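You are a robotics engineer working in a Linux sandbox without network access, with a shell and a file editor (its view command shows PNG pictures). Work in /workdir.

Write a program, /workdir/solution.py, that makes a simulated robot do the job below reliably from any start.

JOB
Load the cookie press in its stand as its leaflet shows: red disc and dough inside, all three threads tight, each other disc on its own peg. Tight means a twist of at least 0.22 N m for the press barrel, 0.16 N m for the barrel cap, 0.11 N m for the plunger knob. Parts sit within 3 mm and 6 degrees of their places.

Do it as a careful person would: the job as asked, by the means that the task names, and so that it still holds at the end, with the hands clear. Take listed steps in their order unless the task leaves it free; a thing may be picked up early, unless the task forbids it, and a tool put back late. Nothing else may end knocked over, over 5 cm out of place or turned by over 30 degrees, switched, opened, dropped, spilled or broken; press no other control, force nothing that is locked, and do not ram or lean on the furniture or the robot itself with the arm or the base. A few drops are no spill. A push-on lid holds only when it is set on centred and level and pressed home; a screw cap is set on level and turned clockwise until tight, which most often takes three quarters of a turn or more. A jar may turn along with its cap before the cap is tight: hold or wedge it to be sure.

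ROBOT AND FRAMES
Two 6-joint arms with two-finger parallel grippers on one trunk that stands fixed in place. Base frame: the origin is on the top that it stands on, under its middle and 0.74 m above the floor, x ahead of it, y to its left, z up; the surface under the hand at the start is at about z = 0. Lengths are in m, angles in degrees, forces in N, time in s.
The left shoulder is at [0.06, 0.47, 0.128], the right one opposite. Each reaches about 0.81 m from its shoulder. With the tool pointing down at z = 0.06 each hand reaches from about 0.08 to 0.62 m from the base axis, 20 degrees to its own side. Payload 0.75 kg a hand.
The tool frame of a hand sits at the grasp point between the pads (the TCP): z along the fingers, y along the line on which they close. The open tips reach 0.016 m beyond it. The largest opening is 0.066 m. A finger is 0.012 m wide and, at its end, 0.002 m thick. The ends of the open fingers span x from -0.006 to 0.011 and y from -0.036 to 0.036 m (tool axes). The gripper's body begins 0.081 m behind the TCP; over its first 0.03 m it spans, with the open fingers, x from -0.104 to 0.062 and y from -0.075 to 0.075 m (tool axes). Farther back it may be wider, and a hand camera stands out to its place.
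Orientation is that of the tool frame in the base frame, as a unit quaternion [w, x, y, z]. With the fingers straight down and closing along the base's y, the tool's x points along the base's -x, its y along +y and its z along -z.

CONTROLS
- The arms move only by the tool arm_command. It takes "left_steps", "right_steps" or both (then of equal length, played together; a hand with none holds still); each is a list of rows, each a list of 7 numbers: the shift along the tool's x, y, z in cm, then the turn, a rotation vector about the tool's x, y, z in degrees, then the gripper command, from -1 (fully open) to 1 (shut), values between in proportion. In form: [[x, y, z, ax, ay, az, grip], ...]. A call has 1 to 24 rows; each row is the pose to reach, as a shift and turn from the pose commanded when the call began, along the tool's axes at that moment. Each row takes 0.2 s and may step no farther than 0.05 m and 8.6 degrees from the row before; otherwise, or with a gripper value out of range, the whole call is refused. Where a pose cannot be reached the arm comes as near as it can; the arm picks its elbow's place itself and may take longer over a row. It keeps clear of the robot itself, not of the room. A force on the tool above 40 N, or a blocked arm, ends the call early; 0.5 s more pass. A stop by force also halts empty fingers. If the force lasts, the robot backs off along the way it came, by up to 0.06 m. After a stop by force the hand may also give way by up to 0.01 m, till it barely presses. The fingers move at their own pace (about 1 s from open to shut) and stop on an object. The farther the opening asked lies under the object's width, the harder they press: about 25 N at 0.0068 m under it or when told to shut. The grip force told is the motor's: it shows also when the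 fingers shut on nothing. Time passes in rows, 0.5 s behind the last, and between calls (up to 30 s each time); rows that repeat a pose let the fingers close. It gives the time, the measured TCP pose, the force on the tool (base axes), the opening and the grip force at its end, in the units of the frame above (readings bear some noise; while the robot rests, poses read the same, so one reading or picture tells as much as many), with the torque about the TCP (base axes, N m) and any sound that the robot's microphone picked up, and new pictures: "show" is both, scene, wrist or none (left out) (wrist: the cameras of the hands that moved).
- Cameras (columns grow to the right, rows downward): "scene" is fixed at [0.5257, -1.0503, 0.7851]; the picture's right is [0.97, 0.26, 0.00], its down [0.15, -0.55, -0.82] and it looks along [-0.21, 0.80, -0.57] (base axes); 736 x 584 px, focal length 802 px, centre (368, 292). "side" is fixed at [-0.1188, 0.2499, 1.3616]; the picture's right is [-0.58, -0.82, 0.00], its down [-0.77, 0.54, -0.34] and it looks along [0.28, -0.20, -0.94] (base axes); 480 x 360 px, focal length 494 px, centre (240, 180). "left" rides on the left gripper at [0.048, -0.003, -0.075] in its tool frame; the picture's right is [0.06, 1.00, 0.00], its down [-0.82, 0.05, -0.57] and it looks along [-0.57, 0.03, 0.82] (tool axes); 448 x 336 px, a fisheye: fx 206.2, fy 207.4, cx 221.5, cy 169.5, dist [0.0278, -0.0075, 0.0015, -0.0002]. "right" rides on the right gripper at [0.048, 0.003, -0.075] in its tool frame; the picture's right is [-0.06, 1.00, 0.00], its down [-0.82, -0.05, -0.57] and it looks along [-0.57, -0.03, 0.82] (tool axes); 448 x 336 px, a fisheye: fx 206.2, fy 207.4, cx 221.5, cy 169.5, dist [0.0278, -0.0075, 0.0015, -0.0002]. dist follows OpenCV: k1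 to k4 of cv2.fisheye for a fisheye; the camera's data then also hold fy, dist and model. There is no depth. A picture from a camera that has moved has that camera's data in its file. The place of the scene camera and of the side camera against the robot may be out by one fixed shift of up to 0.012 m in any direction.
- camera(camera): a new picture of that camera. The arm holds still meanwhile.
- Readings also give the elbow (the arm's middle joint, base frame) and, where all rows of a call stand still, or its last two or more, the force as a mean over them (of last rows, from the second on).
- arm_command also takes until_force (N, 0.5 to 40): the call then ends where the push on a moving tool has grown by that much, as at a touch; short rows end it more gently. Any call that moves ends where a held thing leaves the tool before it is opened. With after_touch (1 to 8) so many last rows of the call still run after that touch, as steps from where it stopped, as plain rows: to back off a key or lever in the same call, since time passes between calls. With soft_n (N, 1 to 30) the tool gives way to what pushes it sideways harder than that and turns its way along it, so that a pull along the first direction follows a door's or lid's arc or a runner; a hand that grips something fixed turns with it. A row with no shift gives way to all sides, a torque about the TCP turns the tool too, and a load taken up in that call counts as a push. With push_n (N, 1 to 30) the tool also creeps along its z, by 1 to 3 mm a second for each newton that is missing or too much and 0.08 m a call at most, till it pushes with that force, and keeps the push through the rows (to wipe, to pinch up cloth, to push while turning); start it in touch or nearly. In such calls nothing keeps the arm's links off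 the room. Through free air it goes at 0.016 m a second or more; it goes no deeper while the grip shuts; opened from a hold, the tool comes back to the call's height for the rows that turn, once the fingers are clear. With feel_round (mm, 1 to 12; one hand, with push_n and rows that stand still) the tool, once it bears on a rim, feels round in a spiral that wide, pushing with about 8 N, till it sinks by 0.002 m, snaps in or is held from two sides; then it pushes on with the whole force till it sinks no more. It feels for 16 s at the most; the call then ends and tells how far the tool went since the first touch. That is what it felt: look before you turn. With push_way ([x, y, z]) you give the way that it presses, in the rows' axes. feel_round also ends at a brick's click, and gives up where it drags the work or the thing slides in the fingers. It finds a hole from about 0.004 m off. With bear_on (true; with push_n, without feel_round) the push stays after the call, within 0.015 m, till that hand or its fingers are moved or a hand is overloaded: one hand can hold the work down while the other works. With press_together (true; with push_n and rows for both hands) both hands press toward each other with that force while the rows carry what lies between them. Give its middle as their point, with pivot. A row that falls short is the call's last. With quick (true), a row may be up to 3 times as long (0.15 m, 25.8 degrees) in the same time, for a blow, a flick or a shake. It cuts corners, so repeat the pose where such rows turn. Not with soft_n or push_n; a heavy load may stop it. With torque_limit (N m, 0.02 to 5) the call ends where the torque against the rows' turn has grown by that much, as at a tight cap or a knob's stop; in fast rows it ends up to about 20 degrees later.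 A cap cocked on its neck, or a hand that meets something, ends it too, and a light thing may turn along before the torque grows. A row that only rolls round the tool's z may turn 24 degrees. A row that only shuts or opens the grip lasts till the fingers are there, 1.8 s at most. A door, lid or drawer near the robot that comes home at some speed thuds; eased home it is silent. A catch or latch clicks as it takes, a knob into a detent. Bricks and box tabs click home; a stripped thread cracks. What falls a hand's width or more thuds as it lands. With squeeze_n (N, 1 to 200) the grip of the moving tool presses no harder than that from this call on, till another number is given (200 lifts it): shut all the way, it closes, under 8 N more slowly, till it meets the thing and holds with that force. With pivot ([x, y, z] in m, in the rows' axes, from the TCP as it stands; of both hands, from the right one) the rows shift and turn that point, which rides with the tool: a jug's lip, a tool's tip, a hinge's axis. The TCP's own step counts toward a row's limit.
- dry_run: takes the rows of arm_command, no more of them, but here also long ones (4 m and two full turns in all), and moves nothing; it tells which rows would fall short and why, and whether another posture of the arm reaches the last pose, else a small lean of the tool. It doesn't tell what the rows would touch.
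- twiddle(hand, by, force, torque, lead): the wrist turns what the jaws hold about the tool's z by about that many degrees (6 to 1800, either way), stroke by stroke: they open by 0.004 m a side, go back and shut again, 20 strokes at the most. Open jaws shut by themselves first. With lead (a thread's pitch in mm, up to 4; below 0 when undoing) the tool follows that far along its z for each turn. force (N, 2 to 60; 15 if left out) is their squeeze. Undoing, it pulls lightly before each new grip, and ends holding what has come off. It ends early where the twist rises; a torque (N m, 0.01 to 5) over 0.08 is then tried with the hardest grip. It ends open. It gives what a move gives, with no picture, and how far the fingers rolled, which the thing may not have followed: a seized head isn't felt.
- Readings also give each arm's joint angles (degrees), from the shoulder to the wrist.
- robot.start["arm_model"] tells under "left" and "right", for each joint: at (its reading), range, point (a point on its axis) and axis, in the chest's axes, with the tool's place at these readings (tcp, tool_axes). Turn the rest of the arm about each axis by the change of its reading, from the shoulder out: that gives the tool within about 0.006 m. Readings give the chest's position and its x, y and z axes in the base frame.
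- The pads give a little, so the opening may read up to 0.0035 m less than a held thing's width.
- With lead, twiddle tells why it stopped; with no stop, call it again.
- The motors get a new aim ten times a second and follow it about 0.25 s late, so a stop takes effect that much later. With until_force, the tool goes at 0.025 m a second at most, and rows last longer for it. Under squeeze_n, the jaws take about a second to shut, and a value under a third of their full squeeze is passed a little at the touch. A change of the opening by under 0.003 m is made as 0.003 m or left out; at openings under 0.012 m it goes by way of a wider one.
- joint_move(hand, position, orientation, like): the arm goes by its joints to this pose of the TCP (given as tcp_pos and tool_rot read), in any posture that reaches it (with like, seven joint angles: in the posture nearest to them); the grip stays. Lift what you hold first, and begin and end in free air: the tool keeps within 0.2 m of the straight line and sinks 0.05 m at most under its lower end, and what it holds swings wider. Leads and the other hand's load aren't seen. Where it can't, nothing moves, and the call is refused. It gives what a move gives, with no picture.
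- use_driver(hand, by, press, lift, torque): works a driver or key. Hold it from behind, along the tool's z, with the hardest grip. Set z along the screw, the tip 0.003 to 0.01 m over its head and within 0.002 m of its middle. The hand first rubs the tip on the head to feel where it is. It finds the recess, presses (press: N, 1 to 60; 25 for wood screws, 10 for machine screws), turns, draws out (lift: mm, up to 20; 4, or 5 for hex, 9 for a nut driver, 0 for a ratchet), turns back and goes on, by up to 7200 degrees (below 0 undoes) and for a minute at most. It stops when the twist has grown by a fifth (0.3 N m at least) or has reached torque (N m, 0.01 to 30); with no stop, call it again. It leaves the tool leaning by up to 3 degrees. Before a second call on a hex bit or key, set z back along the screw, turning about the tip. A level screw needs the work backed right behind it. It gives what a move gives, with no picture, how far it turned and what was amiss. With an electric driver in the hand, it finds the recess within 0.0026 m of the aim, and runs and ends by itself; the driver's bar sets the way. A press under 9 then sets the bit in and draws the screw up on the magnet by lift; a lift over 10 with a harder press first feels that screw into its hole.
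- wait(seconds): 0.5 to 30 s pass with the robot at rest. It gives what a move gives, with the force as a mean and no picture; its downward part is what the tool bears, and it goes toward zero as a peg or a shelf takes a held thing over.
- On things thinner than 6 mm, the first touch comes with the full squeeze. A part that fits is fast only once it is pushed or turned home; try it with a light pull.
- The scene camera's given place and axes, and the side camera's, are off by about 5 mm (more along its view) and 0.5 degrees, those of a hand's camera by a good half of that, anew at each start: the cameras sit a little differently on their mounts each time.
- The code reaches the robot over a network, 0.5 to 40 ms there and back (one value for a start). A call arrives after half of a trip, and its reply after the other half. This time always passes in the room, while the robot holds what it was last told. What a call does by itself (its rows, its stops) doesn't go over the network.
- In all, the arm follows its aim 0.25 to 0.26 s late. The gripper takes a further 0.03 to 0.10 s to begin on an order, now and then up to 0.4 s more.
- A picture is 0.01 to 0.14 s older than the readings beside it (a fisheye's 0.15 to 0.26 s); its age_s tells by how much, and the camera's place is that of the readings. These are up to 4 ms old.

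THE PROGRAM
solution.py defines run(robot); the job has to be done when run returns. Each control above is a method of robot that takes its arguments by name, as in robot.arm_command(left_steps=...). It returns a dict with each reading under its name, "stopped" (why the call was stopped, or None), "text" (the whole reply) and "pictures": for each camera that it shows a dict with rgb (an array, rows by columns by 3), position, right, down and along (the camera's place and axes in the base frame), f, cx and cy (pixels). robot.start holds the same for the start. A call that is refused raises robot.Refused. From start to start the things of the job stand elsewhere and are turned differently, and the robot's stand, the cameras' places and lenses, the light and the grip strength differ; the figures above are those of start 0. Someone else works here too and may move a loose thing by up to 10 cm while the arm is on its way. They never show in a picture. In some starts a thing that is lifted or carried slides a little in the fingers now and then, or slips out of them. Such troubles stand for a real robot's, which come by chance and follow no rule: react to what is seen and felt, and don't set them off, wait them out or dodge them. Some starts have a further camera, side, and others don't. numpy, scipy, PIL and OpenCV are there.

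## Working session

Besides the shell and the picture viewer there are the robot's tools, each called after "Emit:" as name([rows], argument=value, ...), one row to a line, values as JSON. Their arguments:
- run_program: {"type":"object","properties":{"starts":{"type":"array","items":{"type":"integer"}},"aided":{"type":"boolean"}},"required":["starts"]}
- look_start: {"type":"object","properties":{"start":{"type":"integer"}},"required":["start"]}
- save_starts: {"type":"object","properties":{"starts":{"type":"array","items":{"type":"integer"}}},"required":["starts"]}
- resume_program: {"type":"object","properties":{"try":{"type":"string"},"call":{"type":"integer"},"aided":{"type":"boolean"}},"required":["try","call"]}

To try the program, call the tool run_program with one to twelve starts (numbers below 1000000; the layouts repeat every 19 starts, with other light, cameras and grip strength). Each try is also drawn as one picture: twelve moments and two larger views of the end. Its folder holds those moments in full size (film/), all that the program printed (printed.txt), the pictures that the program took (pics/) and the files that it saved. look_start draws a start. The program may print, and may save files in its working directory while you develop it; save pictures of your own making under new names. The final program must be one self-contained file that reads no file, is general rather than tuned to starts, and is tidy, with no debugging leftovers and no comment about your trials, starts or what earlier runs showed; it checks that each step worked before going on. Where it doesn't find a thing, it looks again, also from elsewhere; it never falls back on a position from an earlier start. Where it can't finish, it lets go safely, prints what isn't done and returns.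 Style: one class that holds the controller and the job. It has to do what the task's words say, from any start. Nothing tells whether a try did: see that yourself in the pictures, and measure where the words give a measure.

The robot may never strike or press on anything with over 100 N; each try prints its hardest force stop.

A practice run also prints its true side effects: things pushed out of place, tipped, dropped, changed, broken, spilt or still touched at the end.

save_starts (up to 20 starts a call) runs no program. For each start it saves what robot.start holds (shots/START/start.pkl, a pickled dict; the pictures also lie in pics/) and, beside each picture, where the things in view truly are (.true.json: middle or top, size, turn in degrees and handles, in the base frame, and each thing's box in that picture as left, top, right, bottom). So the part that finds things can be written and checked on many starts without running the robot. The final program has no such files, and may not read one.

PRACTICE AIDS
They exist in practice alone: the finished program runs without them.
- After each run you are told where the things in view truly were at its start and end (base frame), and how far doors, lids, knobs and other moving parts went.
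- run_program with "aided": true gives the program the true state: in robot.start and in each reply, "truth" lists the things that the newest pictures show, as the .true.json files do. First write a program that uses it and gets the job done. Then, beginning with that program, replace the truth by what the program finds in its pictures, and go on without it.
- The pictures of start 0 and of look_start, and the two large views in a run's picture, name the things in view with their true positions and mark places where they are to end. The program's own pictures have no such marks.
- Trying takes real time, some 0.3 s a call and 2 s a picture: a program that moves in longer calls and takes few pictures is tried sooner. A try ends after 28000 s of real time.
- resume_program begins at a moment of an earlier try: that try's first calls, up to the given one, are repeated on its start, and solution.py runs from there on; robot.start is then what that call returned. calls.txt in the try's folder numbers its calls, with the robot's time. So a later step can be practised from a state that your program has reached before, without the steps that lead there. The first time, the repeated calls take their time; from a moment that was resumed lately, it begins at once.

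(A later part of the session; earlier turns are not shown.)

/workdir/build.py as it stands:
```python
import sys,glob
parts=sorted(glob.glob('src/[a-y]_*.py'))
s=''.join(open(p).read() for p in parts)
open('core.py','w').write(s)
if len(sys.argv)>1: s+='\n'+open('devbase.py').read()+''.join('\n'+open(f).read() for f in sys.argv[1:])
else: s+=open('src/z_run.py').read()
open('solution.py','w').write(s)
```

```bash
cd /workdir && cat src/c_motion.py; cat t98.py; cat e16.py x2.py
```

```text
class CookiePressLoader:
    """Drives both arms through the job."""

    def __init__(self, robot):
        self.robot = robot
        self.arms = [self.describe_arm(name, robot.start) for name in ("left", "right")]
        self.note(robot.start)
        self.stand = None
        self.leaflet = None
        self.clutter = None
        self.places = {}
        self.placed = []
        self.tight = []
        self.turns = dict.fromkeys(THREADS, 0.0)
        self.lost = set()
        self.trays = []
        self.rails = np.zeros(2)
        self.barrel_end_known = False

    # ------------------------------------------------------------ kinematics
    # Joint angles here are true ones: the readings plus the offsets that calibration finds.

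    @staticmethod
    def describe_arm(name, start):
        model = start["arm_model"][name]
        points = np.array(model["point"])
        upper = points[3] - points[1]
        side = np.sign(points[1][1])
        sign = np.where([1, 0, 0, 1, 0, 1], np.sign(model["axis"][0][2]), 1)
        return SimpleNamespace(
            name=name, side=side, sign=sign, shoulder=points[1] + np.round(start["chest position"], 3),
            upper=length(upper), crank=np.arccos(upper[2] / length(upper)) - model["at"][1] * DEG,
            fore=length(points[5] - points[3]), hand=length(model["tcp"] - points[5]),
            limits=np.sort(np.array(model["range"])[JOINTS] * DEG * sign[:, None], axis=1),
            offsets=np.zeros(6), mount=np.zeros(6), calibrated=False, learnt_lag=np.zeros((2, 6)),
            read=None, aim=None, gap=OPENING, push=0.0, twist=0.0, grip=-1.0, held=None, grasp=None, taken=None, view=None)

    @staticmethod
    def chain(arm, q):
        """The elbow, the wrist and the tool's pose."""
        swing = turn_z(q[0])
        elbow = arm.shoulder + arm.upper * (swing @ turn_y(q[1] + arm.crank))[:, 2]
        fore = swing @ turn_y(q[1] + q[2])
        wrist = elbow + arm.fore * fore[:, 2]
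        axes = fore @ turn_z(q[3]) @ turn_y(q[4]) @ turn_z(q[5])
        return elbow, wrist, pose(wrist + arm.hand * axes[:, 2], axes)

    def forward(self, arm, q):
        return self.chain(arm, q)[2]

    @staticmethod
    def reach(arm, bend=LEAST_BEND):
        return np.sqrt(arm.upper ** 2 + arm.fore ** 2 + 2 * arm.upper * arm.fore * np.cos(bend))

    @staticmethod
    def wrist_joints(arm, wrist):
        """The first three joint angles that put the wrist at a point within reach."""
        way = wrist - arm.shoulder
        bend = np.arccos(np.clip((way @ way - arm.upper ** 2 - arm.fore ** 2) / (2 * arm.upper * arm.fore), -1, 1))
        lean = np.arctan2(length(way[:2]), way[2]) - np.arctan2(arm.fore * np.sin(bend), arm.upper + arm.fore * np.cos(bend))
        return np.array([heading(way), lean - arm.crank, bend + arm.crank])

    def solve(self, arm, tool, near=None, bend=LEAST_BEND):
        """Joint angles for a tool pose, in the posture nearest to `near`; None if there are none."""
        wrist = tool[:3, 3] - arm.hand * tool[:3, 2]
        if length(wrist - arm.shoulder) > self.reach(arm, bend) + 1e-9:
            return None
        first = self.wrist_joints(arm, wrist)
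        rest = (turn_z(first[0]) @ turn_y(first[1] + first[2])).T @ tool[:3, :3]
        roll, pitch, spin = heading(rest[:, 2]), np.arccos(np.clip(rest[2, 2], -1, 1)), np.arctan2(rest[2, 1], -rest[2, 0])
        postures = [np.r_[first, roll, pitch, spin], np.r_[first, wrapped(roll + np.pi), -pitch, wrapped(spin + np.pi)]]
        near = np.zeros(6) if near is None else near
        q = min(postures, key=lambda each: abs(each[3] - near[3]))
        return q if (np.abs(q - arm.offsets - arm.limits.mean(1)) < np.ptp(arm.limits, axis=1) / 2 - 2 * DEG).all() else None

    def lag(self, arm, q):
        """How far weight and friction leave each joint from its aim, after a falling and a rising move."""
        def height(q):
            elbow, wrist, tool = self.chain(arm, q)
            return 0.3 * elbow[2] + 0.2 * wrist[2] + 0.5 * tool[2, 3]

        levers = np.array([height(q) - height(q + 1e-4 * e) for e in np.eye(6)]) / 1e-4
        return BARE_LAG + LOAD_LAG * levers + arm.learnt_lag

    @staticmethod
    def joints(arm):
        return arm.read + arm.offsets

    def tool(self, arm):
        return self.forward(arm, self.joints(arm))

    def other(self, arm):
        return self.arms[arm is self.arms[0]]

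    # ------------------------------------------------------------ talking to the robot

    def note(self, reply):
        """Take in a reply's readings; the tool's position sharpens the rounded joint angles."""
        for arm in self.arms:
            q = np.array(reply[arm.name + "_joint angles"])[JOINTS] * DEG * arm.sign
            at = self.forward(arm, q)[:3, 3]
            slopes = np.stack([(self.forward(arm, q + 1e-5 * e)[:3, 3] - at) / 1e-5 for e in np.eye(6)], axis=1)
            arm.read = q + slopes.T @ np.linalg.solve(slopes @ slopes.T + 0.02 * np.eye(3), reply[arm.name + "_tcp_pos"] - at)
            arm.gap = reply[arm.name + "_finger_gap"]
            arm.push, arm.twist = reply[arm.name + "_wrist_force"][2], reply[arm.name + "_wrist_torque"][2]
            if arm.aim is None:
                arm.aim = arm.read - self.lag(arm, arm.read).mean(0)
        for arm in self.arms:
            if arm.held and arm.gap < 0.6 * PARTS[arm.held].width:
                name, arm.held = arm.held, None
                self.lose(name)
                raise Trouble(f"the {name} part slipped from the fingers")
            if arm.held:
                self.places[arm.held] = self.tool(arm) @ arm.grasp

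    def lose(self, name):
        """Note that a part has to be looked for, first on the table under its last place."""
        self.lost.add(name)
        self.places[name] = on_table(*self.places[name][:2, 3])

    def send(self, arm, aims, **options):
        """Play joint aims, in the readings' terms, as rows. Returns why they ended early, or None."""
        fine = [arm.aim]
        for q in aims:
            step = as_nudge(inverse(self.forward(arm, fine[-1])) @ self.forward(arm, q))
            fine.extend(np.linspace(fine[-1], q, 2 + int(max(length(step[:3]) / 0.04, length(step[3:]) / (7.5 * DEG))))[1:])
        for first in range(1, len(fine), 24):
            batch = fine[first:first + 24]
            origin = inverse(self.forward(arm, arm.aim))
            steps = [as_nudge(origin @ self.forward(arm, q)) for q in batch]
            rows = [[*(100 * step[:3]).tolist(), *(step[3:] / DEG).tolist(), arm.grip] for step in steps]
            reply = self.robot.arm_command(**{arm.name + "_steps": rows}, **options)
            ended = reply["stopped"] or ("out of reach" if "out of reach" in reply["text"] else None)
            arm.aim = None if ended else batch[-1]
            self.note(reply)
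            if ended:
                return ended
        return None

    def follow(self, arm, path, free=True, **options):
        """Move through true joint angles, aiming each joint ahead by its friction.

        In free air the friction is learnt from where the joints come to rest.
        """
        aims, aim, at, rising = [], arm.aim, arm.read, np.full(6, -1)
        for q in path:
            q = q - arm.offsets
            moves = np.abs(q - at) > np.array([0.025, 0.025, 0.04, 0.08, 0.06, 0.25]) * DEG
            rising = np.where(moves, q > at, rising)
            aim = np.where(moves, q - self.lag(arm, q)[rising, np.arange(6)], aim)
            at = np.where(moves, q, at)
            aims.append(aim)
        ended = self.send(arm, aims + aims[-1:], **options)
        if free and ended:
            raise Trouble(f"the {arm.name} arm was stopped: {ended}")
        if free:
            joints = np.flatnonzero(rising >= 0)
            arm.learnt_lag[rising[joints], joints] += 0.8 * (arm.read - at)[joints]
            arm.learnt_lag = np.clip(arm.learnt_lag, -1.5 * DEG, 1.5 * DEG)
        return ended

    def straight(self, arm, q, goal, step=0.02):
        """Joint angles along a straight line of the tool from `q` to a pose; None if out of reach.

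        A wrist that is nearly stretched turns its joints fast, and needs finer steps.
        """
        start = self.forward(arm, q)
        way = as_nudge(inverse(start) @ goal)
        fewest = int(np.ceil(max(length(way[:3]) / step, length(way[3:]) / (5 * DEG), 1)))
        for count in (fewest, 4 * fewest):
            path = [q]
            for k in range(1, count + 1):
                path.append(self.solve(arm, start @ nudge(way * k / count), path[-1], bend=0.5 * LEAST_BEND))
                if path[-1] is None or np.abs(path[-1] - path[-2]).max() > 25 * DEG:
                    break
            else:
                return path[1:]
        return None

    def glide(self, arm, goal, step=0.02, free=True):
        path = self.straight(arm, self.joints(arm), goal, step)
        if path is None:
            raise Trouble(f"the {arm.name} arm cannot reach {goal[:3, 3].round(3)}")
        return self.follow(arm, path, free)

    def miss(self, arm, goal, point=(0, 0, 0)):
        """Where a point that rides with the tool is, against where it would be at the goal."""
        return apply(self.tool(arm), point) - apply(goal, point)

    def settle(self, arm, goal, within=0.0007, point=(0, 0, 0), back=0.012 * UP):
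        """Bring a point of the tool to rest at its goal; its height counts less.

        Small corrections make the joints stick and jump, so each new try backs off and comes in again.
        """
        for attempt in range(6):
            path = [self.joints(arm)]
            if attempt or (self.miss(arm, goal) @ back < 0.5 * back @ back):
                path += self.straight(arm, path[0], shifted(goal, back)) or []
                path.append(path[-1])
            approach = self.straight(arm, path[-1], goal, 0.005)
            if approach is None:
                raise Trouble(f"the {arm.name} arm cannot reach {goal[:3, 3].round(3)}")
            self.follow(arm, path[1:] + approach)
            if length(self.miss(arm, goal, point) * (1, 1, 0.3)) < within * (1 + 0.15 * attempt):
                break

    def press(self, arm, depth):
        """Aim lower by `depth`, whatever the tool is touching."""
        q = self.joints(arm)
        lower = self.solve(arm, shifted(self.tool(arm), -depth * UP), q, bend=0)
        self.send(arm, [arm.aim + (0 if lower is None else lower - q)] * 2)

    def sink(self, arm, goal, step=0.005, push=np.inf):
        """Go down to a pose, and press on a little, up to `push`, if the tool stays high. Returns how high it stays."""
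        if self.miss(arm, goal)[2] > 0.004:
            self.glide(arm, goal, step, free=False)
        for _ in range(3):
            if 0.001 < self.miss(arm, goal)[2] < 0.008 and arm.push < push:
                self.press(arm, min(self.miss(arm, goal)[2], 0.002))
        return self.miss(arm, goal)[2]

    def swing(self, arm, q, splits=2):
        """Go to joint angles by the joints; this also tells exactly where the arm is aimed."""
        if q is None:
            raise Trouble(f"the {arm.name} arm's goal is out of its reach")
        arm.learnt_lag[:] = 0
        aim = q - arm.offsets - self.lag(arm, q)[(q > self.joints(arm)).astype(int), np.arange(6)]
        tool = self.forward(arm, aim)
        try:
            reply = self.robot.joint_move(
                hand=arm.name, position=tool[:3, 3].tolist(),
                orientation=np.roll(Rotation.from_matrix(tool[:3, :3]).as_quat(), 1).tolist(),
                like=np.insert(aim * arm.sign / DEG, 2, 0).tolist())
        except self.robot.Refused:
            if splits:
                for stop in ((self.joints(arm) + q) / 2, q):
                    self.swing(arm, stop, splits - 1)
            else:
                self.follow(arm, [q])
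            return
        arm.aim = None
        self.note(reply)
        if reply["stopped"] or np.abs(self.joints(arm) - q).max() > 20 * DEG:
            raise Trouble(f"the {arm.name} arm did not arrive: {reply['stopped']}")
        arm.aim = aim

    def set_fingers(self, arm, gap, squeeze=200):
        arm.grip = float(np.clip(1 - 2 * gap / OPENING, -1, 1))
        return self.send(arm, [arm.aim] * 4, squeeze_n=squeeze)

    # ------------------------------------------------------------ keeping clear

    def spheres(self, arm, q, gap=None):
        """Spheres that cover the arm, the hand and what it holds."""
        elbow, wrist, tool = self.chain(arm, q)
        finger = FINGER_SPHERES + (0, (arm.gap if gap is None else gap) / 2, 0, 0)
        local = [BODY_SPHERES, np.stack([finger, finger * (1, -1, 1, 1)], axis=1).reshape(-1, 4)]
        if arm.held:
            part = PARTS[arm.held]
            heights = np.linspace(0.008, part.height - 0.008, 1 + int(part.height / 0.025))
            rim = circle(part.radius - 0.008, 0, None, count=8).points
            points = apply(arm.grasp, (rim + heights[:, None, None] * UP).reshape(-1, 3))
            local.append(np.c_[points, np.full(len(points), 0.009)])
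        local = np.vstack(local)
        corner = arm.shoulder + arm.upper * (turn_z(q[0]) @ turn_y(q[1]))[:, 2]
        return np.vstack([np.r_[corner, 0.02], np.c_[np.linspace(elbow, wrist, 8)[:-1], np.full(7, 0.04)],
                          np.c_[apply(tool, local[:, :3]), local[:, 3]]])

    def clearance(self, arm, path, ignore=(), gap=None, landing=False):
        """For each posture of a path, the least distance of the arm from the room and the robot.

        When `landing`, the fingertips and what they hold may come down to the table or the stand.
        Till the leaflet has been seen, the whole back of the table counts as taken up by it.
        """
        own = np.array([self.spheres(arm, q, gap) for q in path])
        excused = 0.02 * landing * (own[..., 3] < 0.01)
        points, other = own[..., :3], self.other(arm)

        def from_box(frame, half, top):
            local = apply(inverse(frame), points)
            return length(np.maximum(np.abs(local) - (*half, top), 0))

        def from_post(centre, radius, top):
            return np.hypot(np.maximum(length(points[..., :2] - centre[:2]) - radius, 0), np.maximum(points[..., 2] - top, 0))

        rooms = [points[..., 2] + excused, ROOM[0] - points[..., 0], ROOM[1] - points[..., 1]]
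        for each in self.arms:
            rooms += [from_post(each.shoulder, 0.105, 0.015), from_post(each.shoulder, 0.07, 0.15)]
        balls = MAST_SPHERES if "arm" in ignore else np.vstack([MAST_SPHERES, self.spheres(other, self.joints(other))])
        rooms.append((length(points[:, :, None] - balls[:, :3]) - balls[:, 3]).min(-1))
        leaflet = on_table(TABLE_BACK, 0) if self.leaflet is None else self.leaflet
        ahead, aside, up = np.moveaxis(apply(inverse(leaflet), points), -1, 0)
        before = (up * LEAFLET_DEPTH - ahead * LEAFLET_HEIGHT) / np.hypot(LEAFLET_DEPTH, LEAFLET_HEIGHT)
        beside = 0 if self.leaflet is None else np.maximum(np.abs(aside) - LEAFLET_HALF_WIDTH, 0)
        rooms.append(np.hypot(np.maximum(np.maximum(before, up - LEAFLET_HEIGHT), 0), beside))
        rooms.append(np.maximum(points[..., 1] - TABLE[0, 1] + 0.04, points[..., 2] - 0.16))
        if not self.places:
            rooms.append(points[..., 2] - 0.09)
        if self.stand is not None and "stand" not in ignore:
            rooms.append(from_box(self.stand, STAND_HALF, STAND_TOP) + excused)
            rooms += [from_post(apply(self.stand, (*peg, 0)), BOSS_RADIUS, PEG_TOP)
                      for name, peg in PEGS.items() if name + " peg" not in ignore]
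        for name, frame in self.places.items():
            if name not in ignore and name != arm.held:
                part = PARTS[name]
                local = apply(inverse(frame), points)
                beyond = np.abs(local[..., 2] - part.height / 2) - part.height / 2
                rooms.append(np.hypot(np.maximum(length(local[..., :2]) - part.radius, 0), np.maximum(beyond, 0)))
        return (np.min(rooms, axis=0) - own[..., 3]).min(1)

    def raised(self, arm, q, rise, tuck=0.0):
        """A posture with the wrist higher by `rise`, and drawn in by `tuck` (below 0: out) or as far as that needs."""
        way = self.chain(arm, q)[1] - arm.shoulder + rise * UP
        out = min(length(way[:2]) - tuck, np.sqrt(max(self.reach(arm) ** 2 - way[2] ** 2, 0)))
        first = self.wrist_joints(arm, arm.shoulder + turn_z(q[0]) @ (max(out, 0.15), 0, way[2]))
        pitch = q[4] + (q[1] + q[2] - first[1] - first[2]) * np.cos(q[3])
        return np.r_[first, q[3], np.clip(pitch, *(arm.limits[4] + (6 * DEG, -6 * DEG))), q[5]]

    def travel(self, arm, goal, margin=0.025):
        """Go to a posture: up, across and down, as low as keeps clear of everything.

        Loose parts may have been moved, so a long way leads over the tallest of them.
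        """
        if goal is None:
            raise Trouble(f"the {arm.name} arm's goal is out of its reach")
        start = self.joints(arm)
        first, last = (self.forward(arm, q)[:3, 3] for q in (start, goal))
        heights = first[2], last[2]
        tops = [top(name, frame) + 0.015 for name, frame in self.places.items() if name != arm.held and not self.on_stand(frame)]
        floor = max(tops, default=0) if length((last - first)[:2]) > 0.05 else 0
        ends = np.minimum(self.clearance(arm, [start, goal]) - 0.004, margin)
        best, route = -np.inf, None
        for tuck, level in [(t, z) for t in (0, 0.08, -0.05) for z in (0.0, 0.09, 0.13, 0.17, 0.21, 0.25, 0.3, 0.35)]:
            up, down = ([self.raised(arm, q, max(level - z, 0) * share, tuck * share ** (2 if tuck > 0 else 1))
                         for share in np.linspace(0, 1, 2 + int((max(level - z, 0) + 2 * abs(tuck)) / 0.025))]
                        for q, z in zip((start, goal), heights))
            across = np.linspace(up[-1], down[-1], 3 + int(length(up[-1] - down[-1]) / (4 * DEG)))
            travelled = np.array([self.forward(arm, q)[:3, 3] for q in across])
            wanted = np.minimum(ends[0] + 0.3 * length(travelled - first), ends[1] + 0.3 * length(travelled - last))
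            wanted = np.minimum(wanted, margin)
            lowest = min((self.spheres(arm, q) @ (0, 0, 1, -1)).min() for q in across)
            spare = min((self.clearance(arm, across) - wanted).min(), self.clearance(arm, up).min() - ends[0],
                        self.clearance(arm, down).min() - ends[1], 0.1 * (lowest - floor))
            if spare > best:
                best, route = spare, (up, down)
            if spare >= 0:
                break
        if best < -0.6 * margin:
            raise Trouble(f"the {arm.name} arm has no clear way")
        up, down = route
        if np.abs(up[-1] - start).max() > DEG:
            self.follow(arm, up[1:])
        parts = 1 + int(abs(down[-1][0] - up[-1][0]) / (60 * DEG))
        for q in np.linspace(up[-1], down[-1], parts + 1)[1:]:
            self.swing(arm, q)
        if np.abs(down[-1] - goal).max() > DEG:
            self.follow(arm, down[-2::-1])

    def park(self, arm):
        """Draw an arm back to its own side of the table."""
        q = self.solve(arm, pose(arm.shoulder + (0.22, -0.06 * arm.side, 0.14), pointing(-15 * DEG * arm.side)))
        if np.abs(q - self.joints(arm)).max() > 5 * DEG:
            self.travel(arm, q)
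# rehearsal with noise
from t59 import *
import t58
def noisy():
    def setq(s,arm,q):
        arm.read=np.array(q)-arm.offsets+s.rng.normal(0,.04*DEG,6); arm.aim=arm.read
        if arm.held: s.places[arm.held]=s.tool(arm)@arm.grasp
    def sight_held(s,arm):
        first=getattr(arm,'seen',None) is not arm.taken; arm.seen=arm.taken; k=1 if first else .3
        if not first and sys._getframe(1).f_code.co_name=='enter' and 'tool' in sys._getframe(1).f_locals: return
        arm.grasp=pose(PAD)@pose(s.rng.normal(0,.0015*k,3)*(1,0,1),turn_y(s.rng.normal(0,(1 if arm.held=='barrel' else 2.5)*k*DEG)))@pose(-PAD)@arm.grasp; s.places[arm.held]=s.tool(arm)@arm.grasp
    def track_stand(s,v):
        if not any(a.held for a in s.arms) or v.arm.held: s.move_stand(on_table(*s.rng.normal(0,.001,2))@s.stand)
        return True
    rd=Sim.release_dough; rl=Sim.release
    def release(s,arm):
        if arm.held=='dough' and sys._getframe(1).f_code.co_name=='release_dough' and length(s.tool(s.other(arm))[:3,3]-s.tool(arm)[:3,3])>.12: print('   NO STEADYING',len(sys._getframe(1).f_locals['holds']))
        rl(s,arm)
    sf=Sim.set_fingers
    def set_fingers(s,arm,gap,squeeze=200):
        if gap>0: arm.gap=gap; return
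        f=sys._getframe(1).f_locals; n=f.get('name','cap')
        if f.get('holder') is arm: n=THREADS[n].base
        arm.gap=PARTS[n].width-0.001
    Sim.setq,Sim.sight_held,Sim.track_stand,Sim.release,Sim.set_fingers=setq,sight_held,track_stand,release,set_fingers
noisy()
mk=t58.make
def make(i,seed):
    c=mk(i,seed if seed>=100 else 0); c.rng=np.random.default_rng(seed*100+i); D=on_table(*c.rng.normal(0,.005,2))
    c.stand=D@c.stand; c.leaflet=on_table(*c.rng.normal(0,.003,2))@D@c.leaflet; c.places={n:D@F for n,F in c.places.items()}
    return c
t58.make=make
if __name__=='__main__':
  for seed in eval(sys.argv[2]):
    for i in eval(sys.argv[1]): go(i,seed)
class Job(Job):
    def tellfoot(s,name,x):
        s.robot.camera(camera='scene'); t,g=s.true(name),s.true('ring')
        if t and g: print('   FOOT',name,x,'true',t['foot_top_z'],'tilt',t['tilt'],'rel',((np.array(t['centre'])-g['centre'])*1e3).round(1),'ring',g['foot_top_z'][0],g['tilt'])
    def enter(s,arm,*a):
        r=super().enter(arm,*a); s.tellfoot(arm.held,round(r*1e3,1)); return r
    def sight_ring(s,arm):
        r=super().sight_ring(arm); print('   OFFSET',((s.places['red']-s.places['ring'])[:2,3]*1e3).round(1),'foot',round(s.foot('red')*1e3,1),'grasp',(arm.grasp[:3,3]*1e3).round(1),'F',s.reply[arm.name+'_wrist_force']); return r
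    @contextmanager
    def reaching_in(s,h,mark):
        try:
            with super().reaching_in(h,mark):
                s.hold=h.tool; print(f'   [{s.robot.n}] HOLDER miss',(s.miss(h.arm,h.tool)*1e3).round(1)); yield
        except Trouble as e: print('   HOLDER trouble',e); raise
    def release(s,arm):
        n=arm.held
        if n=='dough': print('   DROP holder gap',s.other(arm).gap,'F',s.reply[arm.name+'_wrist_force'],s.reply[arm.name+'_gripper_force'],end=''); s.report('barrel','dough')
        super().release(arm)
        if n=='dough': s.report('barrel','dough')
def run(robot):
    drive(Job(robot))
class Job(Job):
    def advance(s):
        try: super().advance()
        except (Trouble,s.robot.Refused): raise
        except Exception: traceback.print_exc(file=sys.stdout,chain=False); raise
    def review(s):
        super().review(); print('   REVIEW',s.placed)

_fit=fit; FITLOG=[]
def fit(views,shape,frame,doubt,*a,**k):
    r=_fit(views,shape,frame,doubt,*a,**k); FITLOG.append(r); return r
_match=closest_match; MATCH=[]
def closest_match(*a):
    MATCH.append(_match(*a)); return MATCH[-1]
def lastfits(n=2): return ' '.join(f'{r.share:.2f}/{r.visible:.0f}' for r in FITLOG[-n:])
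class Job(Dev):
    def rel(s,name):
        t,st=s.true(name),s.true('stand')
        if not t or not st: return None
        F=on_table(*st['centre'][:2],st['yaw']*DEG); p=apply(inverse(F),t['centre'])[:2]-PEGS.get(name,(WELL_X,0))
        return f"{name} {(p*1000).round(1)} z{t['foot_top_z'][0]*1000:.0f} t{t['tilt']} y{t['yaw']:.0f}"
    def report(s,*names):
        s.robot.camera(camera='scene'); print('  TRUTH',' | '.join(str(s.rel(n)) for n in names or s.placed))
    def err(s,name,F):
        t,st=s.true(name),s.true('stand')
        if not t or F is None: return None
        return ((middle(name,F)-t['centre'])*1000).round(1)
    def sight(s,view,name,doubt):
        r=super().sight(view,name,doubt); s.views[-1]['tag']=name; s.views[-1]['seen']=r
        print(f'   [{s.robot.n}] sight',name,lastfits(),'err',s.err(name,r),'tilt',None if r is None else round(tilt(r)/DEG,1)); return r
    def sight_held(s,arm):
        g=arm.grasp; r=super().sight_held(arm); n=arm.held; s.views[-1]['tag']='held'; s.views[-1]['seen']=s.places[n]; t=s.true(n)
        print(f'   [{s.robot.n}] held',n,lastfits(),'change',((apply(arm.grasp,PARTS[n].grip*UP)-apply(g,PARTS[n].grip*UP))*1000).round(1),round(length(arm.grasp[:3,2]-g[:3,2])/DEG,1),'err',s.err(n,s.places[n]),'foot',round(s.places[n][2,3]*1000,1),'tilt',round(tilt(s.places[n])/DEG,1),t and t['tilt'],'F',s.reply[arm.name+'_wrist_force']); return r
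    def track_stand(s,view):
        r=super().track_stand(view); st=s.true('stand')
        print(f'   [{s.robot.n}] stand',r,lastfits(2),'err',((s.stand[:3,3]-[*st['centre'][:2],0])*1000).round(1),round(wrapped(heading(s.stand[:,0])-st['yaw']*DEG)/DEG,1)); return r
    def choose_grasp(s,name,frame,homeward=True):
        p=super().choose_grasp(name,frame,homeward)
        if sys._getframe(1).f_code.co_name=='take': print(' plan',name,round(p.cost,2),*(() if np.isinf(p.cost) else (p.arm.name,'lean',round(np.arctan2(-p.grasp[0,2],-p.grasp[2,2])/DEG))))
        return p
    def choose_screwing(s,name):
        p=super().choose_screwing(name); print(' plan screw',name,round(p.cost,2),p.arm.name,'lean',round(180-tilt(s.forward(p.arm,p.q))/DEG),'stroke',round(p.stroke/DEG),'holder',(p.hold.q/DEG).round(),'lean',round(180-tilt(p.hold.tool)/DEG)); return p
    def stroke(s,arm,holder,name,tool,angle,winding):
        t=s.turns[name]; r=super().stroke(arm,holder,name,tool,angle,winding); x=s.robot.log[-3][3]; print(f'   [{s.robot.n}] stroke',round((s.turns[name]-t)*360),r,'wind',winding,'Fz',x[arm.name+'_wrist_force'][2],'Mz',x[arm.name+'_wrist_torque'][2],'gf',x[arm.name+'_gripper_force'],x[holder.name+'_gripper_force'],'hold',(s.miss(holder,s.hold)*1e3).round(),end=''); s.report(name,THREADS[name].base); return r
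    def wind_up(s,arm,name,*p):
        k=len(s.robot.log); r=super().wind_up(arm,name,*p); L=[x[3] for x in s.robot.log[k:]]
        print('   wind',name,r,'M',[round(100*x[arm.name+'_wrist_torque'][2]) for x in L],'H',[round(-100*x[s.other(arm).name+'_wrist_torque'][2]) for x in L[-5:]],'F',[round(x[arm.name+'_wrist_force'][2]) for x in L[::3]]); return r
    def survey(s,*a):
        r=super().survey(*a); print(' survey',' '.join(f'{n}:{length(s.err(n,F)):.0f}' for n,F in s.places.items() if s.true(n))); return r
    def put(c,n):
        super().put(n); c.report(); c.checkpoint(n)
    def screw(c,n):
        super().screw(n); c.report(); c.checkpoint(n+'_tight')
    def sight_rod(s,arm):
        b=s.places['plunger'][:3,3].copy(); r=super().sight_rod(arm); print(f'   [{s.robot.n}] rod',lastfits(1),((r-b)*1e3).round(1),'err',s.err('plunger',s.places['plunger'])); return r
    def stand_has_moved(s,arm):
        r=super().stand_has_moved(arm); print(f'   [{s.robot.n}] moved?',r,lastfits(1),((best_supported(FITLOG[-2:]).pose-s.stand)[:3,3]*1e3).round(1)); return r
    def barrel_has_caught(s,arm):
        r=super().barrel_has_caught(arm); print(f'   [{s.robot.n}] caught?',r,lastfits(3),[float(round((f.pose[2,3]-s.stand[2,3])*1e3,1)) for f in FITLOG[-3:]],s.rel('barrel')); return r
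    def shows_seated(s,v,name):
        F=s.places[name]; r=super().shows_seated(v,name); x=''; s.views[-1]['tag']=name; s.views[-1]['seen']=s.places[name]
        if name in('red','dough'): x=s.rel(name)
        else: x=' '.join(f"{f.share:.2f}/{f.visible:.0f}{((f.pose-F)[:3,3]*1e3).round(1)}t{tilt(f.pose)/DEG:.1f}" for f in (max(FITLOG[-4-6*(name=='barrel'):][:2],key=lambda e:e.support),max(FITLOG[-2-6*(name=='barrel'):],key=lambda e:e.support)))
        print(f'   [{s.robot.n}] seated?',name,r,x); return r
    def inspect(s,name,guess):
        k=len(s.views); r=super().inspect(name,guess); t=s.true(name)
        for v in s.views[k:]: v['tag']=name; v['kind']='near'; v['seen']=MATCH[-1][0]
        print(f'   [{s.robot.n}] INSPECT',name,r,round(MATCH[-1][1],2),'views',len(s.views)-k,'guess err',s.err(name,guess),'err',s.err(name,MATCH[-1][0]),'tilt',round(tilt(MATCH[-1][0])/DEG),t and t['tilt']); return r
    def set_down(s,arm):
        n=arm.held; super().set_down(arm); s.robot.camera(camera='scene'); t=s.true(n); print(f'   [{s.robot.n}] SET DOWN',n,'tilt',round(tilt(s.places[n])/DEG),t and t['tilt'],'err',s.err(n,s.places[n]))
    def grasp(s,arm,name,tool,low):
        r=super().grasp(arm,name,tool,low); print(f'   [{s.robot.n}] grasp',name,r,'gap',round(arm.gap*1e3,1)); return r
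    def search_stand(s,arm):
        print(f'   [{s.robot.n}] search_stand'); super().search_stand(arm); print('   found',lastfits(2))
    def load_press(c):
        if not c.arms[1].calibrated: c.attempt(c.calibrate); c.checkpoint('cal')
        if not c.places: c.attempt(c.take_stock); c.checkpoint('survey')
        for _ in range(20):
            if c.steps_left(): c.attempt(c.advance)
def drive(c):
    t0=time.time(); out=sys.stdout; sys.stdout=open('log.txt','w',buffering=1)
    try: c.work(); c.report()
    except Exception: traceback.print_exc(file=sys.stdout,chain=False); c.checkpoint('fail')
    sys.stdout.close(); sys.stdout=out; c.dump(); L=open('log.txt').read().split('\n')
    print('\n'.join([l[:150] for l in L if l.startswith(('Trying','Giving','Not done','The cookie','Trace'))][:12]+[l[:400] for l in L[-2:-1]]))
    print('real',round(time.time()-t0),'calls',c.robot.n,'t',c.reply['t'])
```

```bash
cd /workdir && python3 build.py x2.py e16.py && python3 -c "import ast;ast.parse(open('solution.py').read())"
```

```text
(no output)
```

Emit:
run_program(starts=[140,141,143,13], aided=true)

```text
start 140: the program ran to its end; ended at 2000 s after 1512 calls; force stops 0; side effects: none; picture: runs/094_start140/film.png
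truly, at the start (base frame, m): press stand middle [0.373, 0.019, 0.028], turned -170.0 degrees; nose ring middle [0.271, 0.182, 0.01], turned -169.0 degrees; blue disc middle [0.236, -0.232, 0.016], turned -84.0 degrees; red disc middle [0.31, -0.224, 0.016], turned -84.0 degrees; green disc middle [0.383, -0.216, 0.016], turned -84.0 degrees; yellow disc middle [0.457, -0.207, 0.016], turned -84.0 degrees; chilled dough log middle [0.249, 0.329, 0.034], turned -88.0 degrees; press plunger middle [0.485, 0.272, 0.045], turned -108.0 degrees; press barrel middle [0.137, -0.009, 0.026], turned -109.0 degrees; barrel cap middle [0.457, 0.16, 0.009], turned 68.0 degrees; plunger knob middle [0.4, -0.107, 0.016], turned -96.0 degrees; ribbed drainer middle [0.347, -0.22, 0.007], turned -84.0 degrees; press leaflet middle [0.618, 0.012, 0.133], turned -89.0 degrees; white saucer middle [0.249, 0.329, 0.007], turned -88.0 degrees; cake pillar middle [0.357, -0.53, 0.05], turned -90.0 degrees; sugar bee middle [0.305, -0.53, 0.038], turned 0.0 degrees
truly, at the end (base frame, m): press stand middle [0.382, 0.022, 0.028], turned -170.0 degrees; nose ring middle [0.449, 0.035, 0.032], turned 180.0 degrees; blue disc middle [0.375, -0.011, 0.041], turned 137.0 degrees; red disc middle [0.448, 0.035, 0.028], turned 117.0 degrees; green disc middle [0.366, 0.052, 0.041], turned -73.0 degrees; yellow disc middle [0.308, 0.01, 0.041], turned -73.0 degrees; chilled dough log middle [0.451, 0.035, 0.061], turned -87.0 degrees; press plunger middle [0.449, 0.035, 0.136], turned -7.0 degrees; press barrel middle [0.449, 0.035, 0.081], turned -66.0 degrees; barrel cap middle [0.449, 0.035, 0.128], turned -105.0 degrees; plunger knob middle [0.449, 0.035, 0.185], turned -168.0 degrees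; sugar bee middle [0.253, -0.53, 0.038], turned 0.0 degrees; sugar bee middle [0.305, -0.53, 0.038], turned 0.0 degrees; cake pillar middle [0.357, -0.53, 0.05], turned -90.0 degrees; sugar bee middle [0.253, -0.585, 0.038], turned 0.0 degrees; sugar bee middle [0.305, -0.585, 0.038], turned 0.0 degrees
Trying again: the knob part slipped from the fingers.
The cookie press is loaded.
  TRUTH ring [-0.2 -1.2] z22 t0 y180 | red [ 0.7 -1.3] z25 t0 y117 | barrel [-0.2 -1.2] z31 t0 y-66 | dough [-2.2 -0.8] z31 t0 y-87 | plunger [-0.2 -1.2] z91 t0 y-7 | cap [-0.2 -1.2] z119 t0 y-105 | knob [-0.2 -1.2] z169 t0 y-168 | blue [ 0.6 -0.7] z38 t0 y137 | green [-1.5 -0.3] z38 t0 y-73 | yellow [-1. -1.] z38 t0 y-73
real 2047 calls 1512 t 1999.7

start 141: the program ran to its end; ended at 1615 s after 1242 calls; force stops 0; side effects: none; picture: runs/094_start141/film.png
truly, at the start (base frame, m): press stand middle [0.392, -0.106, 0.028], turned 175.0 degrees; nose ring middle [0.457, 0.223, 0.01], turned -145.0 degrees; blue disc middle [0.205, -0.253, 0.016], turned -87.0 degrees; red disc middle [0.279, -0.249, 0.016], turned -87.0 degrees; green disc middle [0.353, -0.245, 0.016], turned -87.0 degrees; yellow disc middle [0.427, -0.24, 0.016], turned -87.0 degrees; chilled dough log middle [0.282, 0.306, 0.034], turned -88.0 degrees; press plunger middle [0.341, 0.054, 0.045], turned -178.0 degrees; press barrel middle [0.207, 0.002, 0.026], turned 57.0 degrees; barrel cap middle [0.355, 0.133, 0.009], turned -100.0 degrees; plunger knob middle [0.132, 0.119, 0.016], turned -107.0 degrees; ribbed drainer middle [0.316, -0.247, 0.007], turned -87.0 degrees; white saucer middle [0.282, 0.306, 0.007], turned -88.0 degrees; press leaflet middle [0.634, 0.02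, 0.133], turned -90.0 degrees; sugar bee middle [0.305, -0.53, 0.038], turned 0.0 degrees; cake pillar middle [0.357, -0.53, 0.05], turned -90.0 degrees
truly, at the end (base frame, m): press stand middle [0.39, -0.106, 0.028], turned 174.0 degrees; nose ring middle [0.457, -0.113, 0.032], turned 59.0 degrees; blue disc middle [0.374, -0.138, 0.041], turned 43.0 degrees; red disc middle [0.456, -0.113, 0.028], turned -86.0 degrees; green disc middle [0.381, -0.073, 0.041], turned -3.0 degrees; yellow disc middle [0.314, -0.098, 0.041], turned -92.0 degrees; chilled dough log middle [0.456, -0.111, 0.061], turned 29.0 degrees; press plunger middle [0.456, -0.113, 0.136], turned -53.0 degrees; press barrel middle [0.457, -0.113, 0.081], turned 23.0 degrees; barrel cap middle [0.457, -0.113, 0.128], turned 55.0 degrees; plunger knob middle [0.456, -0.113, 0.185], turned -9.0 degrees; sugar bee middle [0.305, -0.53, 0.038], turned 0.0 degrees; sugar bee middle [0.253, -0.53, 0.038], turned 0.0 degrees; cake pillar middle [0.357, -0.53, 0.05], turned -90.0 degrees; sugar bee middle [0.305, -0.585, 0.038], turned 0.0 degrees; sugar bee middle [0.253, -0.585, 0.038], turned 0.0 degrees
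The cookie press is loaded.
  TRUTH ring [ 0.6 -0. ] z22 t0 y59 | red [1.6 0.1] z25 t0 y-86 | barrel [ 0.6 -0. ] z31 t0 y23 | dough [ 1.8 -1.9] z31 t0 y29 | plunger [1.6 0.1] z91 t0 y-53 | cap [ 0.6 -0. ] z119 t0 y55 | knob [1.6 0.1] z169 t0 y-9 | blue [0.6 1.5] z38 t0 y43 | green [0.4 0.1] z38 t0 y-3 | yellow [ 0.4 -0. ] z38 t0 y-92
real 1779 calls 1241 t 1615.0

start 143: the program ran to its end; ended at 1381 s after 1075 calls; force stops 0; side effects: none; picture: runs/094_start143/film.png
truly, at the start (base frame, m): press stand middle [0.167, -0.076, 0.028], turned -93.0 degrees; nose ring middle [0.151, 0.126, 0.01], turned 83.0 degrees; blue disc middle [0.115, -0.25, 0.016], turned -100.0 degrees; red disc middle [0.188, -0.263, 0.016], turned -100.0 degrees; green disc middle [0.26, -0.277, 0.016], turned -100.0 degrees; yellow disc middle [0.333, -0.29, 0.016], turned -100.0 degrees; chilled dough log middle [0.2, 0.245, 0.034], turned -106.0 degrees; press plunger middle [0.3, -0.167, 0.045], turned 164.0 degrees; press barrel middle [0.393, 0.234, 0.026], turned -15.0 degrees; barrel cap middle [0.361, -0.078, 0.009], turned -6.0 degrees; plunger knob middle [0.365, 0.133, 0.016], turned -128.0 degrees; ribbed drainer middle [0.224, -0.27, 0.007], turned -100.0 degrees; press leaflet middle [0.584, -0.03, 0.133], turned -90.0 degrees; white saucer middle [0.2, 0.245, 0.007], turned -106.0 degrees
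truly, at the end (base frame, m): press stand middle [0.168, -0.081, 0.028], turned -93.0 degrees; nose ring middle [0.171, -0.013, 0.032], turned 59.0 degrees; blue disc middle [0.199, -0.095, 0.041], turned 91.0 degrees; red disc middle [0.17, -0.014, 0.028], turned -57.0 degrees; green disc middle [0.134, -0.092, 0.041], turned 91.0 degrees; yellow disc middle [0.163, -0.157, 0.041], turned -59.0 degrees; chilled dough log middle [0.171, -0.013, 0.061], turned -135.0 degrees; press plunger middle [0.171, -0.013, 0.136], turned -11.0 degrees; press barrel middle [0.171, -0.013, 0.081], turned -97.0 degrees; barrel cap middle [0.171, -0.013, 0.128], turned -170.0 degrees; plunger knob middle [0.171, -0.013, 0.185], turned 45.0 degrees; cake pillar middle [0.307, -0.58, 0.05], turned -90.0 degrees; sugar bee middle [0.255, -0.58, 0.038], turned 0.0 degrees; sugar bee middle [0.203, -0.58, 0.038], turned 0.0 degrees; ribbed drainer middle [0.224, -0.27, 0.007], turned -100.0 degrees; cake pillar middle [0.307, -0.635, 0.05], turned -90.0 degrees
The cookie press is loaded.
  TRUTH ring [-0.1 -0.6] z22 t0 y59 | red [ 1.  -1.5] z25 t0 y-57 | barrel [-0.1 -0.6] z31 t0 y-97 | dough [-0.1 -0.6] z31 t0 y-135 | plunger [-0.1 -0.6] z91 t0 y-11 | cap [-0.1 -0.6] z119 t0 y-170 | knob [-0.1 -0.6] z169 t0 y45 | blue [ 0.4 -0.3] z38 t0 y91 | green [ 0.8 -1.4] z38 t0 y91 | yellow [ 0.2 -1. ] z38 t0 y-59
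real 1558 calls 1074 t 1380.8

start 13: the program ran to its end; ended at 1589 s after 1231 calls; force stops 0; side effects: none; picture: runs/094_start13/film.png
truly, at the start (base frame, m): press stand middle [0.241, -0.046, 0.028], turned 9.0 degrees; nose ring middle [0.406, 0.095, 0.01], turned -21.0 degrees; blue disc middle [0.234, -0.275, 0.016], turned -67.0 degrees; red disc middle [0.302, -0.247, 0.016], turned -67.0 degrees; green disc middle [0.371, -0.219, 0.016], turned -67.0 degrees; yellow disc middle [0.439, -0.19, 0.016], turned -67.0 degrees; chilled dough log middle [0.289, 0.189, 0.034], turned -88.0 degrees; press plunger middle [0.448, -0.029, 0.045], turned -17.0 degrees; press barrel middle [0.459, 0.343, 0.026], turned 53.0 degrees; barrel cap middle [0.261, 0.293, 0.009], turned 171.0 degrees; plunger knob middle [0.269, 0.085, 0.016], turned 110.0 degrees; ribbed drainer middle [0.336, -0.233, 0.007], turned -67.0 degrees; white saucer middle [0.289, 0.189, 0.007], turned -88.0 degrees; press leaflet middle [0.626, 0.059, 0.133], turned -91.0 degrees; cake pillar middle [0.357, -0.53, 0.05], turned -90.0 degrees; sugar bee middle [0.305, -0.53, 0.038], turned 0.0 degrees
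truly, at the end (base frame, m): press stand middle [0.24, -0.042, 0.028], turned 8.0 degrees; nose ring middle [0.172, -0.051, 0.032], turned -70.0 degrees; blue disc middle [0.248, -0.008, 0.041], turned -39.0 degrees; red disc middle [0.173, -0.051, 0.028], turned -61.0 degrees; green disc middle [0.256, -0.071, 0.041], turned -164.0 degrees; yellow disc middle [0.316, -0.033, 0.041], turned -59.0 degrees; chilled dough log middle [0.173, -0.054, 0.061], turned -149.0 degrees; press plunger middle [0.172, -0.052, 0.136], turned 171.0 degrees; press barrel middle [0.172, -0.051, 0.081], turned -101.0 degrees; barrel cap middle [0.172, -0.051, 0.128], turned -46.0 degrees; plunger knob middle [0.172, -0.052, 0.185], turned -104.0 degrees; sugar bee middle [0.305, -0.53, 0.038], turned 0.0 degrees; sugar bee middle [0.253, -0.53, 0.038], turned 0.0 degrees; cake pillar middle [0.357, -0.53, 0.05], turned -90.0 degrees; sugar bee middle [0.305, -0.585, 0.038], turned 0.0 degrees; sugar bee middle [0.253, -0.585, 0.038], turned 0.0 degrees
Trying again: the cap part slipped from the fingers.
The cookie press is loaded.
  TRUTH ring [-0.6  0.6] z22 t0 y-70 | red [0.4 0.4] z25 t0 y-61 | barrel [-0.6  0.6] z31 t0 y-101 | dough [-0.  -2.6] z31 t0 y-149 | plunger [-0.7 -0.4] z91 t0 y171 | cap [-0.6  0.6] z119 t0 y-46 | knob [-0.7 -0.4] z169 t0 y-104 | blue [0.7 0.6] z38 t0 y-39 | green [-0.2  1.1] z38 t0 y-164 | yellow [ 0.5 -1.7] z38 t0 y-59
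real 1845 calls 1231 t 1588.8
```

```bash
cd /workdir; for d in runs/094_*; do echo == $d; grep -nE "HOLDER|DROP| plan |Trying" $d/log.txt | cut -c1-220; grep -A1 DROP $d/log.txt | tail -1 | cut -c1-200; done
```

```text
== runs/094_start13
4: plan ring 0.02 left lean 0
18: plan red 0.01 right lean 0
39: plan barrel 0.59 left lean 75
57: plan screw barrel 5.64 right lean 22 stroke 90 holder [-78.  25. 120.   0. -30.   0.] lean 65
60:   [269] HOLDER miss [ 0.1 -0.4  0.5]
80: plan dough 0.5 left lean 15
93:   [426] HOLDER miss [-0.1  0.1  0. ]
94:   DROP holder gap 0.0513 F [-0.5, 1.1, -0.9] 4.4  TRUTH barrel [-0.1 -1.4] z31 t0 y-90 | dough [-0.2 -2.4] z89 t1 y-119
103: plan plunger 0.44 right lean 15
121: plan cap 0.49 left lean 15
125:Trying again: the cap part slipped from the fingers.
130: plan cap 0.44 left lean 15
150: plan screw cap 1.41 left lean 0 stroke 320 holder [ 75.  17. 148.   0. -70.   0.] lean 85
153:   [592] HOLDER miss [-0.   0.6  0.8]
165: plan knob 0.46 left lean 20
202: plan screw knob 2.16 right lean 0 stroke 150 holder [-78.  16. 124.   0. -44.   0.] lean 85
205:   [782] HOLDER miss [ 0.5  0.4 -0.7]
252: plan blue 0.79 right lean 0
267: plan green 0.84 right lean 0
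281: plan yellow 0.13 right lean 0
  TRUTH barrel [-0.1 -1.4] z31 t0 y-91 | dough [ 1.1 -0.5] z31 t0 y-122
== runs/094_start140
4: plan ring 0.51 left lean 15
18: plan red 1.79 right lean 30
42: plan barrel 0.41 left lean 75
60: plan screw barrel 6.25 left lean 22 stroke 90 holder [  36.   57.   54.   70.   70. -105.] lean 65
63:   [299] HOLDER miss [-0.1 -0.8  2.2]
83: plan dough 1.62 left lean 30
96:   [467] HOLDER miss [-0.1  0.4  0.1]
97:   DROP holder gap 0.0518 F [-0.5, 0.6, 2.5] 3.0  TRUTH barrel [-0.9 -0.2] z31 t0 y-58 | dough [-4.2 -1.7] z80 t1 y-72
106: plan plunger 1.03 left lean 30
124: plan cap 1.52 left lean 30
144: plan screw cap 4.91 left lean 22 stroke 120 holder [ 36.  49.  77. -77. -64.  53.] lean 85
147:   [603] HOLDER miss [ 0.3 -0.3 -1.3]
165: plan knob 0.29 left lean 30
169:Trying again: the knob part slipped from the fingers.
178: plan knob 3.5 right lean -135
185: plan knob 0.68 left lean 45
192: plan knob 0.08 left lean 30
217: plan screw knob 5.7 left lean 35 stroke 120 holder [ 36.  42.  75. -81. -62.  62.] lean 85
220:   [1020] HOLDER miss [ 1.  -0.2  0.2]
270: plan blue 1.08 right lean 0
284: plan green 1.41 right lean 15
298: plan yellow 0.11 right lean 0
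  TRUTH barrel [ 0.1 -0.4] z31 t0 y-58 | dough [ 0.9 -1.5] z31 t0 y-74
== runs/094_start141
4: plan ring 3.66 left lean 45
18: plan red 0.08 right lean 0
48: plan barrel 0.67 right lean 75
67: plan screw barrel 6.24 right lean 22 stroke 90 holder [-43.  65.  38. -69.  56.  89.] lean 65
70:   [293] HOLDER miss [ 0.1  0.4 -0.7]
90: plan dough 3.48 left lean 58
103:   [456] HOLDER miss [0.4 0.4 0.1]
104:   DROP holder gap 0.0512 F [0.6, 0.5, -0.5] 4.3  TRUTH barrel [ 1.7 -0.9] z31 t0 y34 | dough [1.6 0.1] z90 t1 y47
113: plan plunger 0.45 right lean 15
131: plan cap 0.94 right lean 30
151: plan screw cap 1.75 right lean 0 stroke 320 holder [-50.  48.  78.  37. -37. -29.] lean 85
154:   [597] HOLDER miss [-0.4 -0.5 -0.7]
166: plan knob 0.2 right lean 30
186: plan screw knob 4.36 right lean 12 stroke 110 holder [-42.  58.  45.  88. -59. -78.] lean 85
189:   [735] HOLDER miss [-0.1  0.3  0.2]
243: plan blue 1.5 right lean 0
257: plan green 1.08 right lean 0
271: plan yellow 0.15 right lean 0
  TRUTH barrel [ 0.7 -1. ] z31 t0 y34 | dough [ 0.8 -2. ] z31 t0 y48
== runs/094_start143
4: plan ring 0.01 left lean 0
18: plan red 0.2 right lean 0
39: plan barrel 0.26 left lean 75
58: plan screw barrel 5.64 right lean 22 stroke 90 holder [-77.  19. 130.   0. -35.   0.] lean 65
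61:   [277] HOLDER miss [0.2 0.5 0.6]
81: plan dough 0.02 left lean 0
94:   HOLDER trouble the right arm has no clear way
95:   DROP holder gap 0.0661 F [1.1, -2.6, -0.6] 4.4  TRUTH barrel [0.9 0.5] z31 t0 y-84 | dough [-1.1 -0.6] z97 t0 y-119
104: plan plunger 0.04 right lean 0
122: plan cap 0.04 right lean 0
143: plan screw cap 1.42 right lean 0 stroke 320 holder [-78.  22. 135.   0. -62.   0.] lean 85
146:   [562] HOLDER miss [-0.5 -0.5 -0.2]
158: plan knob 0.17 right lean 30
190: plan screw knob 2.14 right lean 0 stroke 320 holder [-68.  12. 132.  32. -53. 162.] lean 85
193:   [737] HOLDER miss [-0.3 -0.1  0. ]
221: plan blue 1.32 right lean 0
235: plan green 1.34 right lean 0
249: plan yellow 0.14 right lean 0
  TRUTH barrel [0.9 0.5] z31 t0 y-84 | dough [-1.1 -0.6] z31 t0 y-119
```

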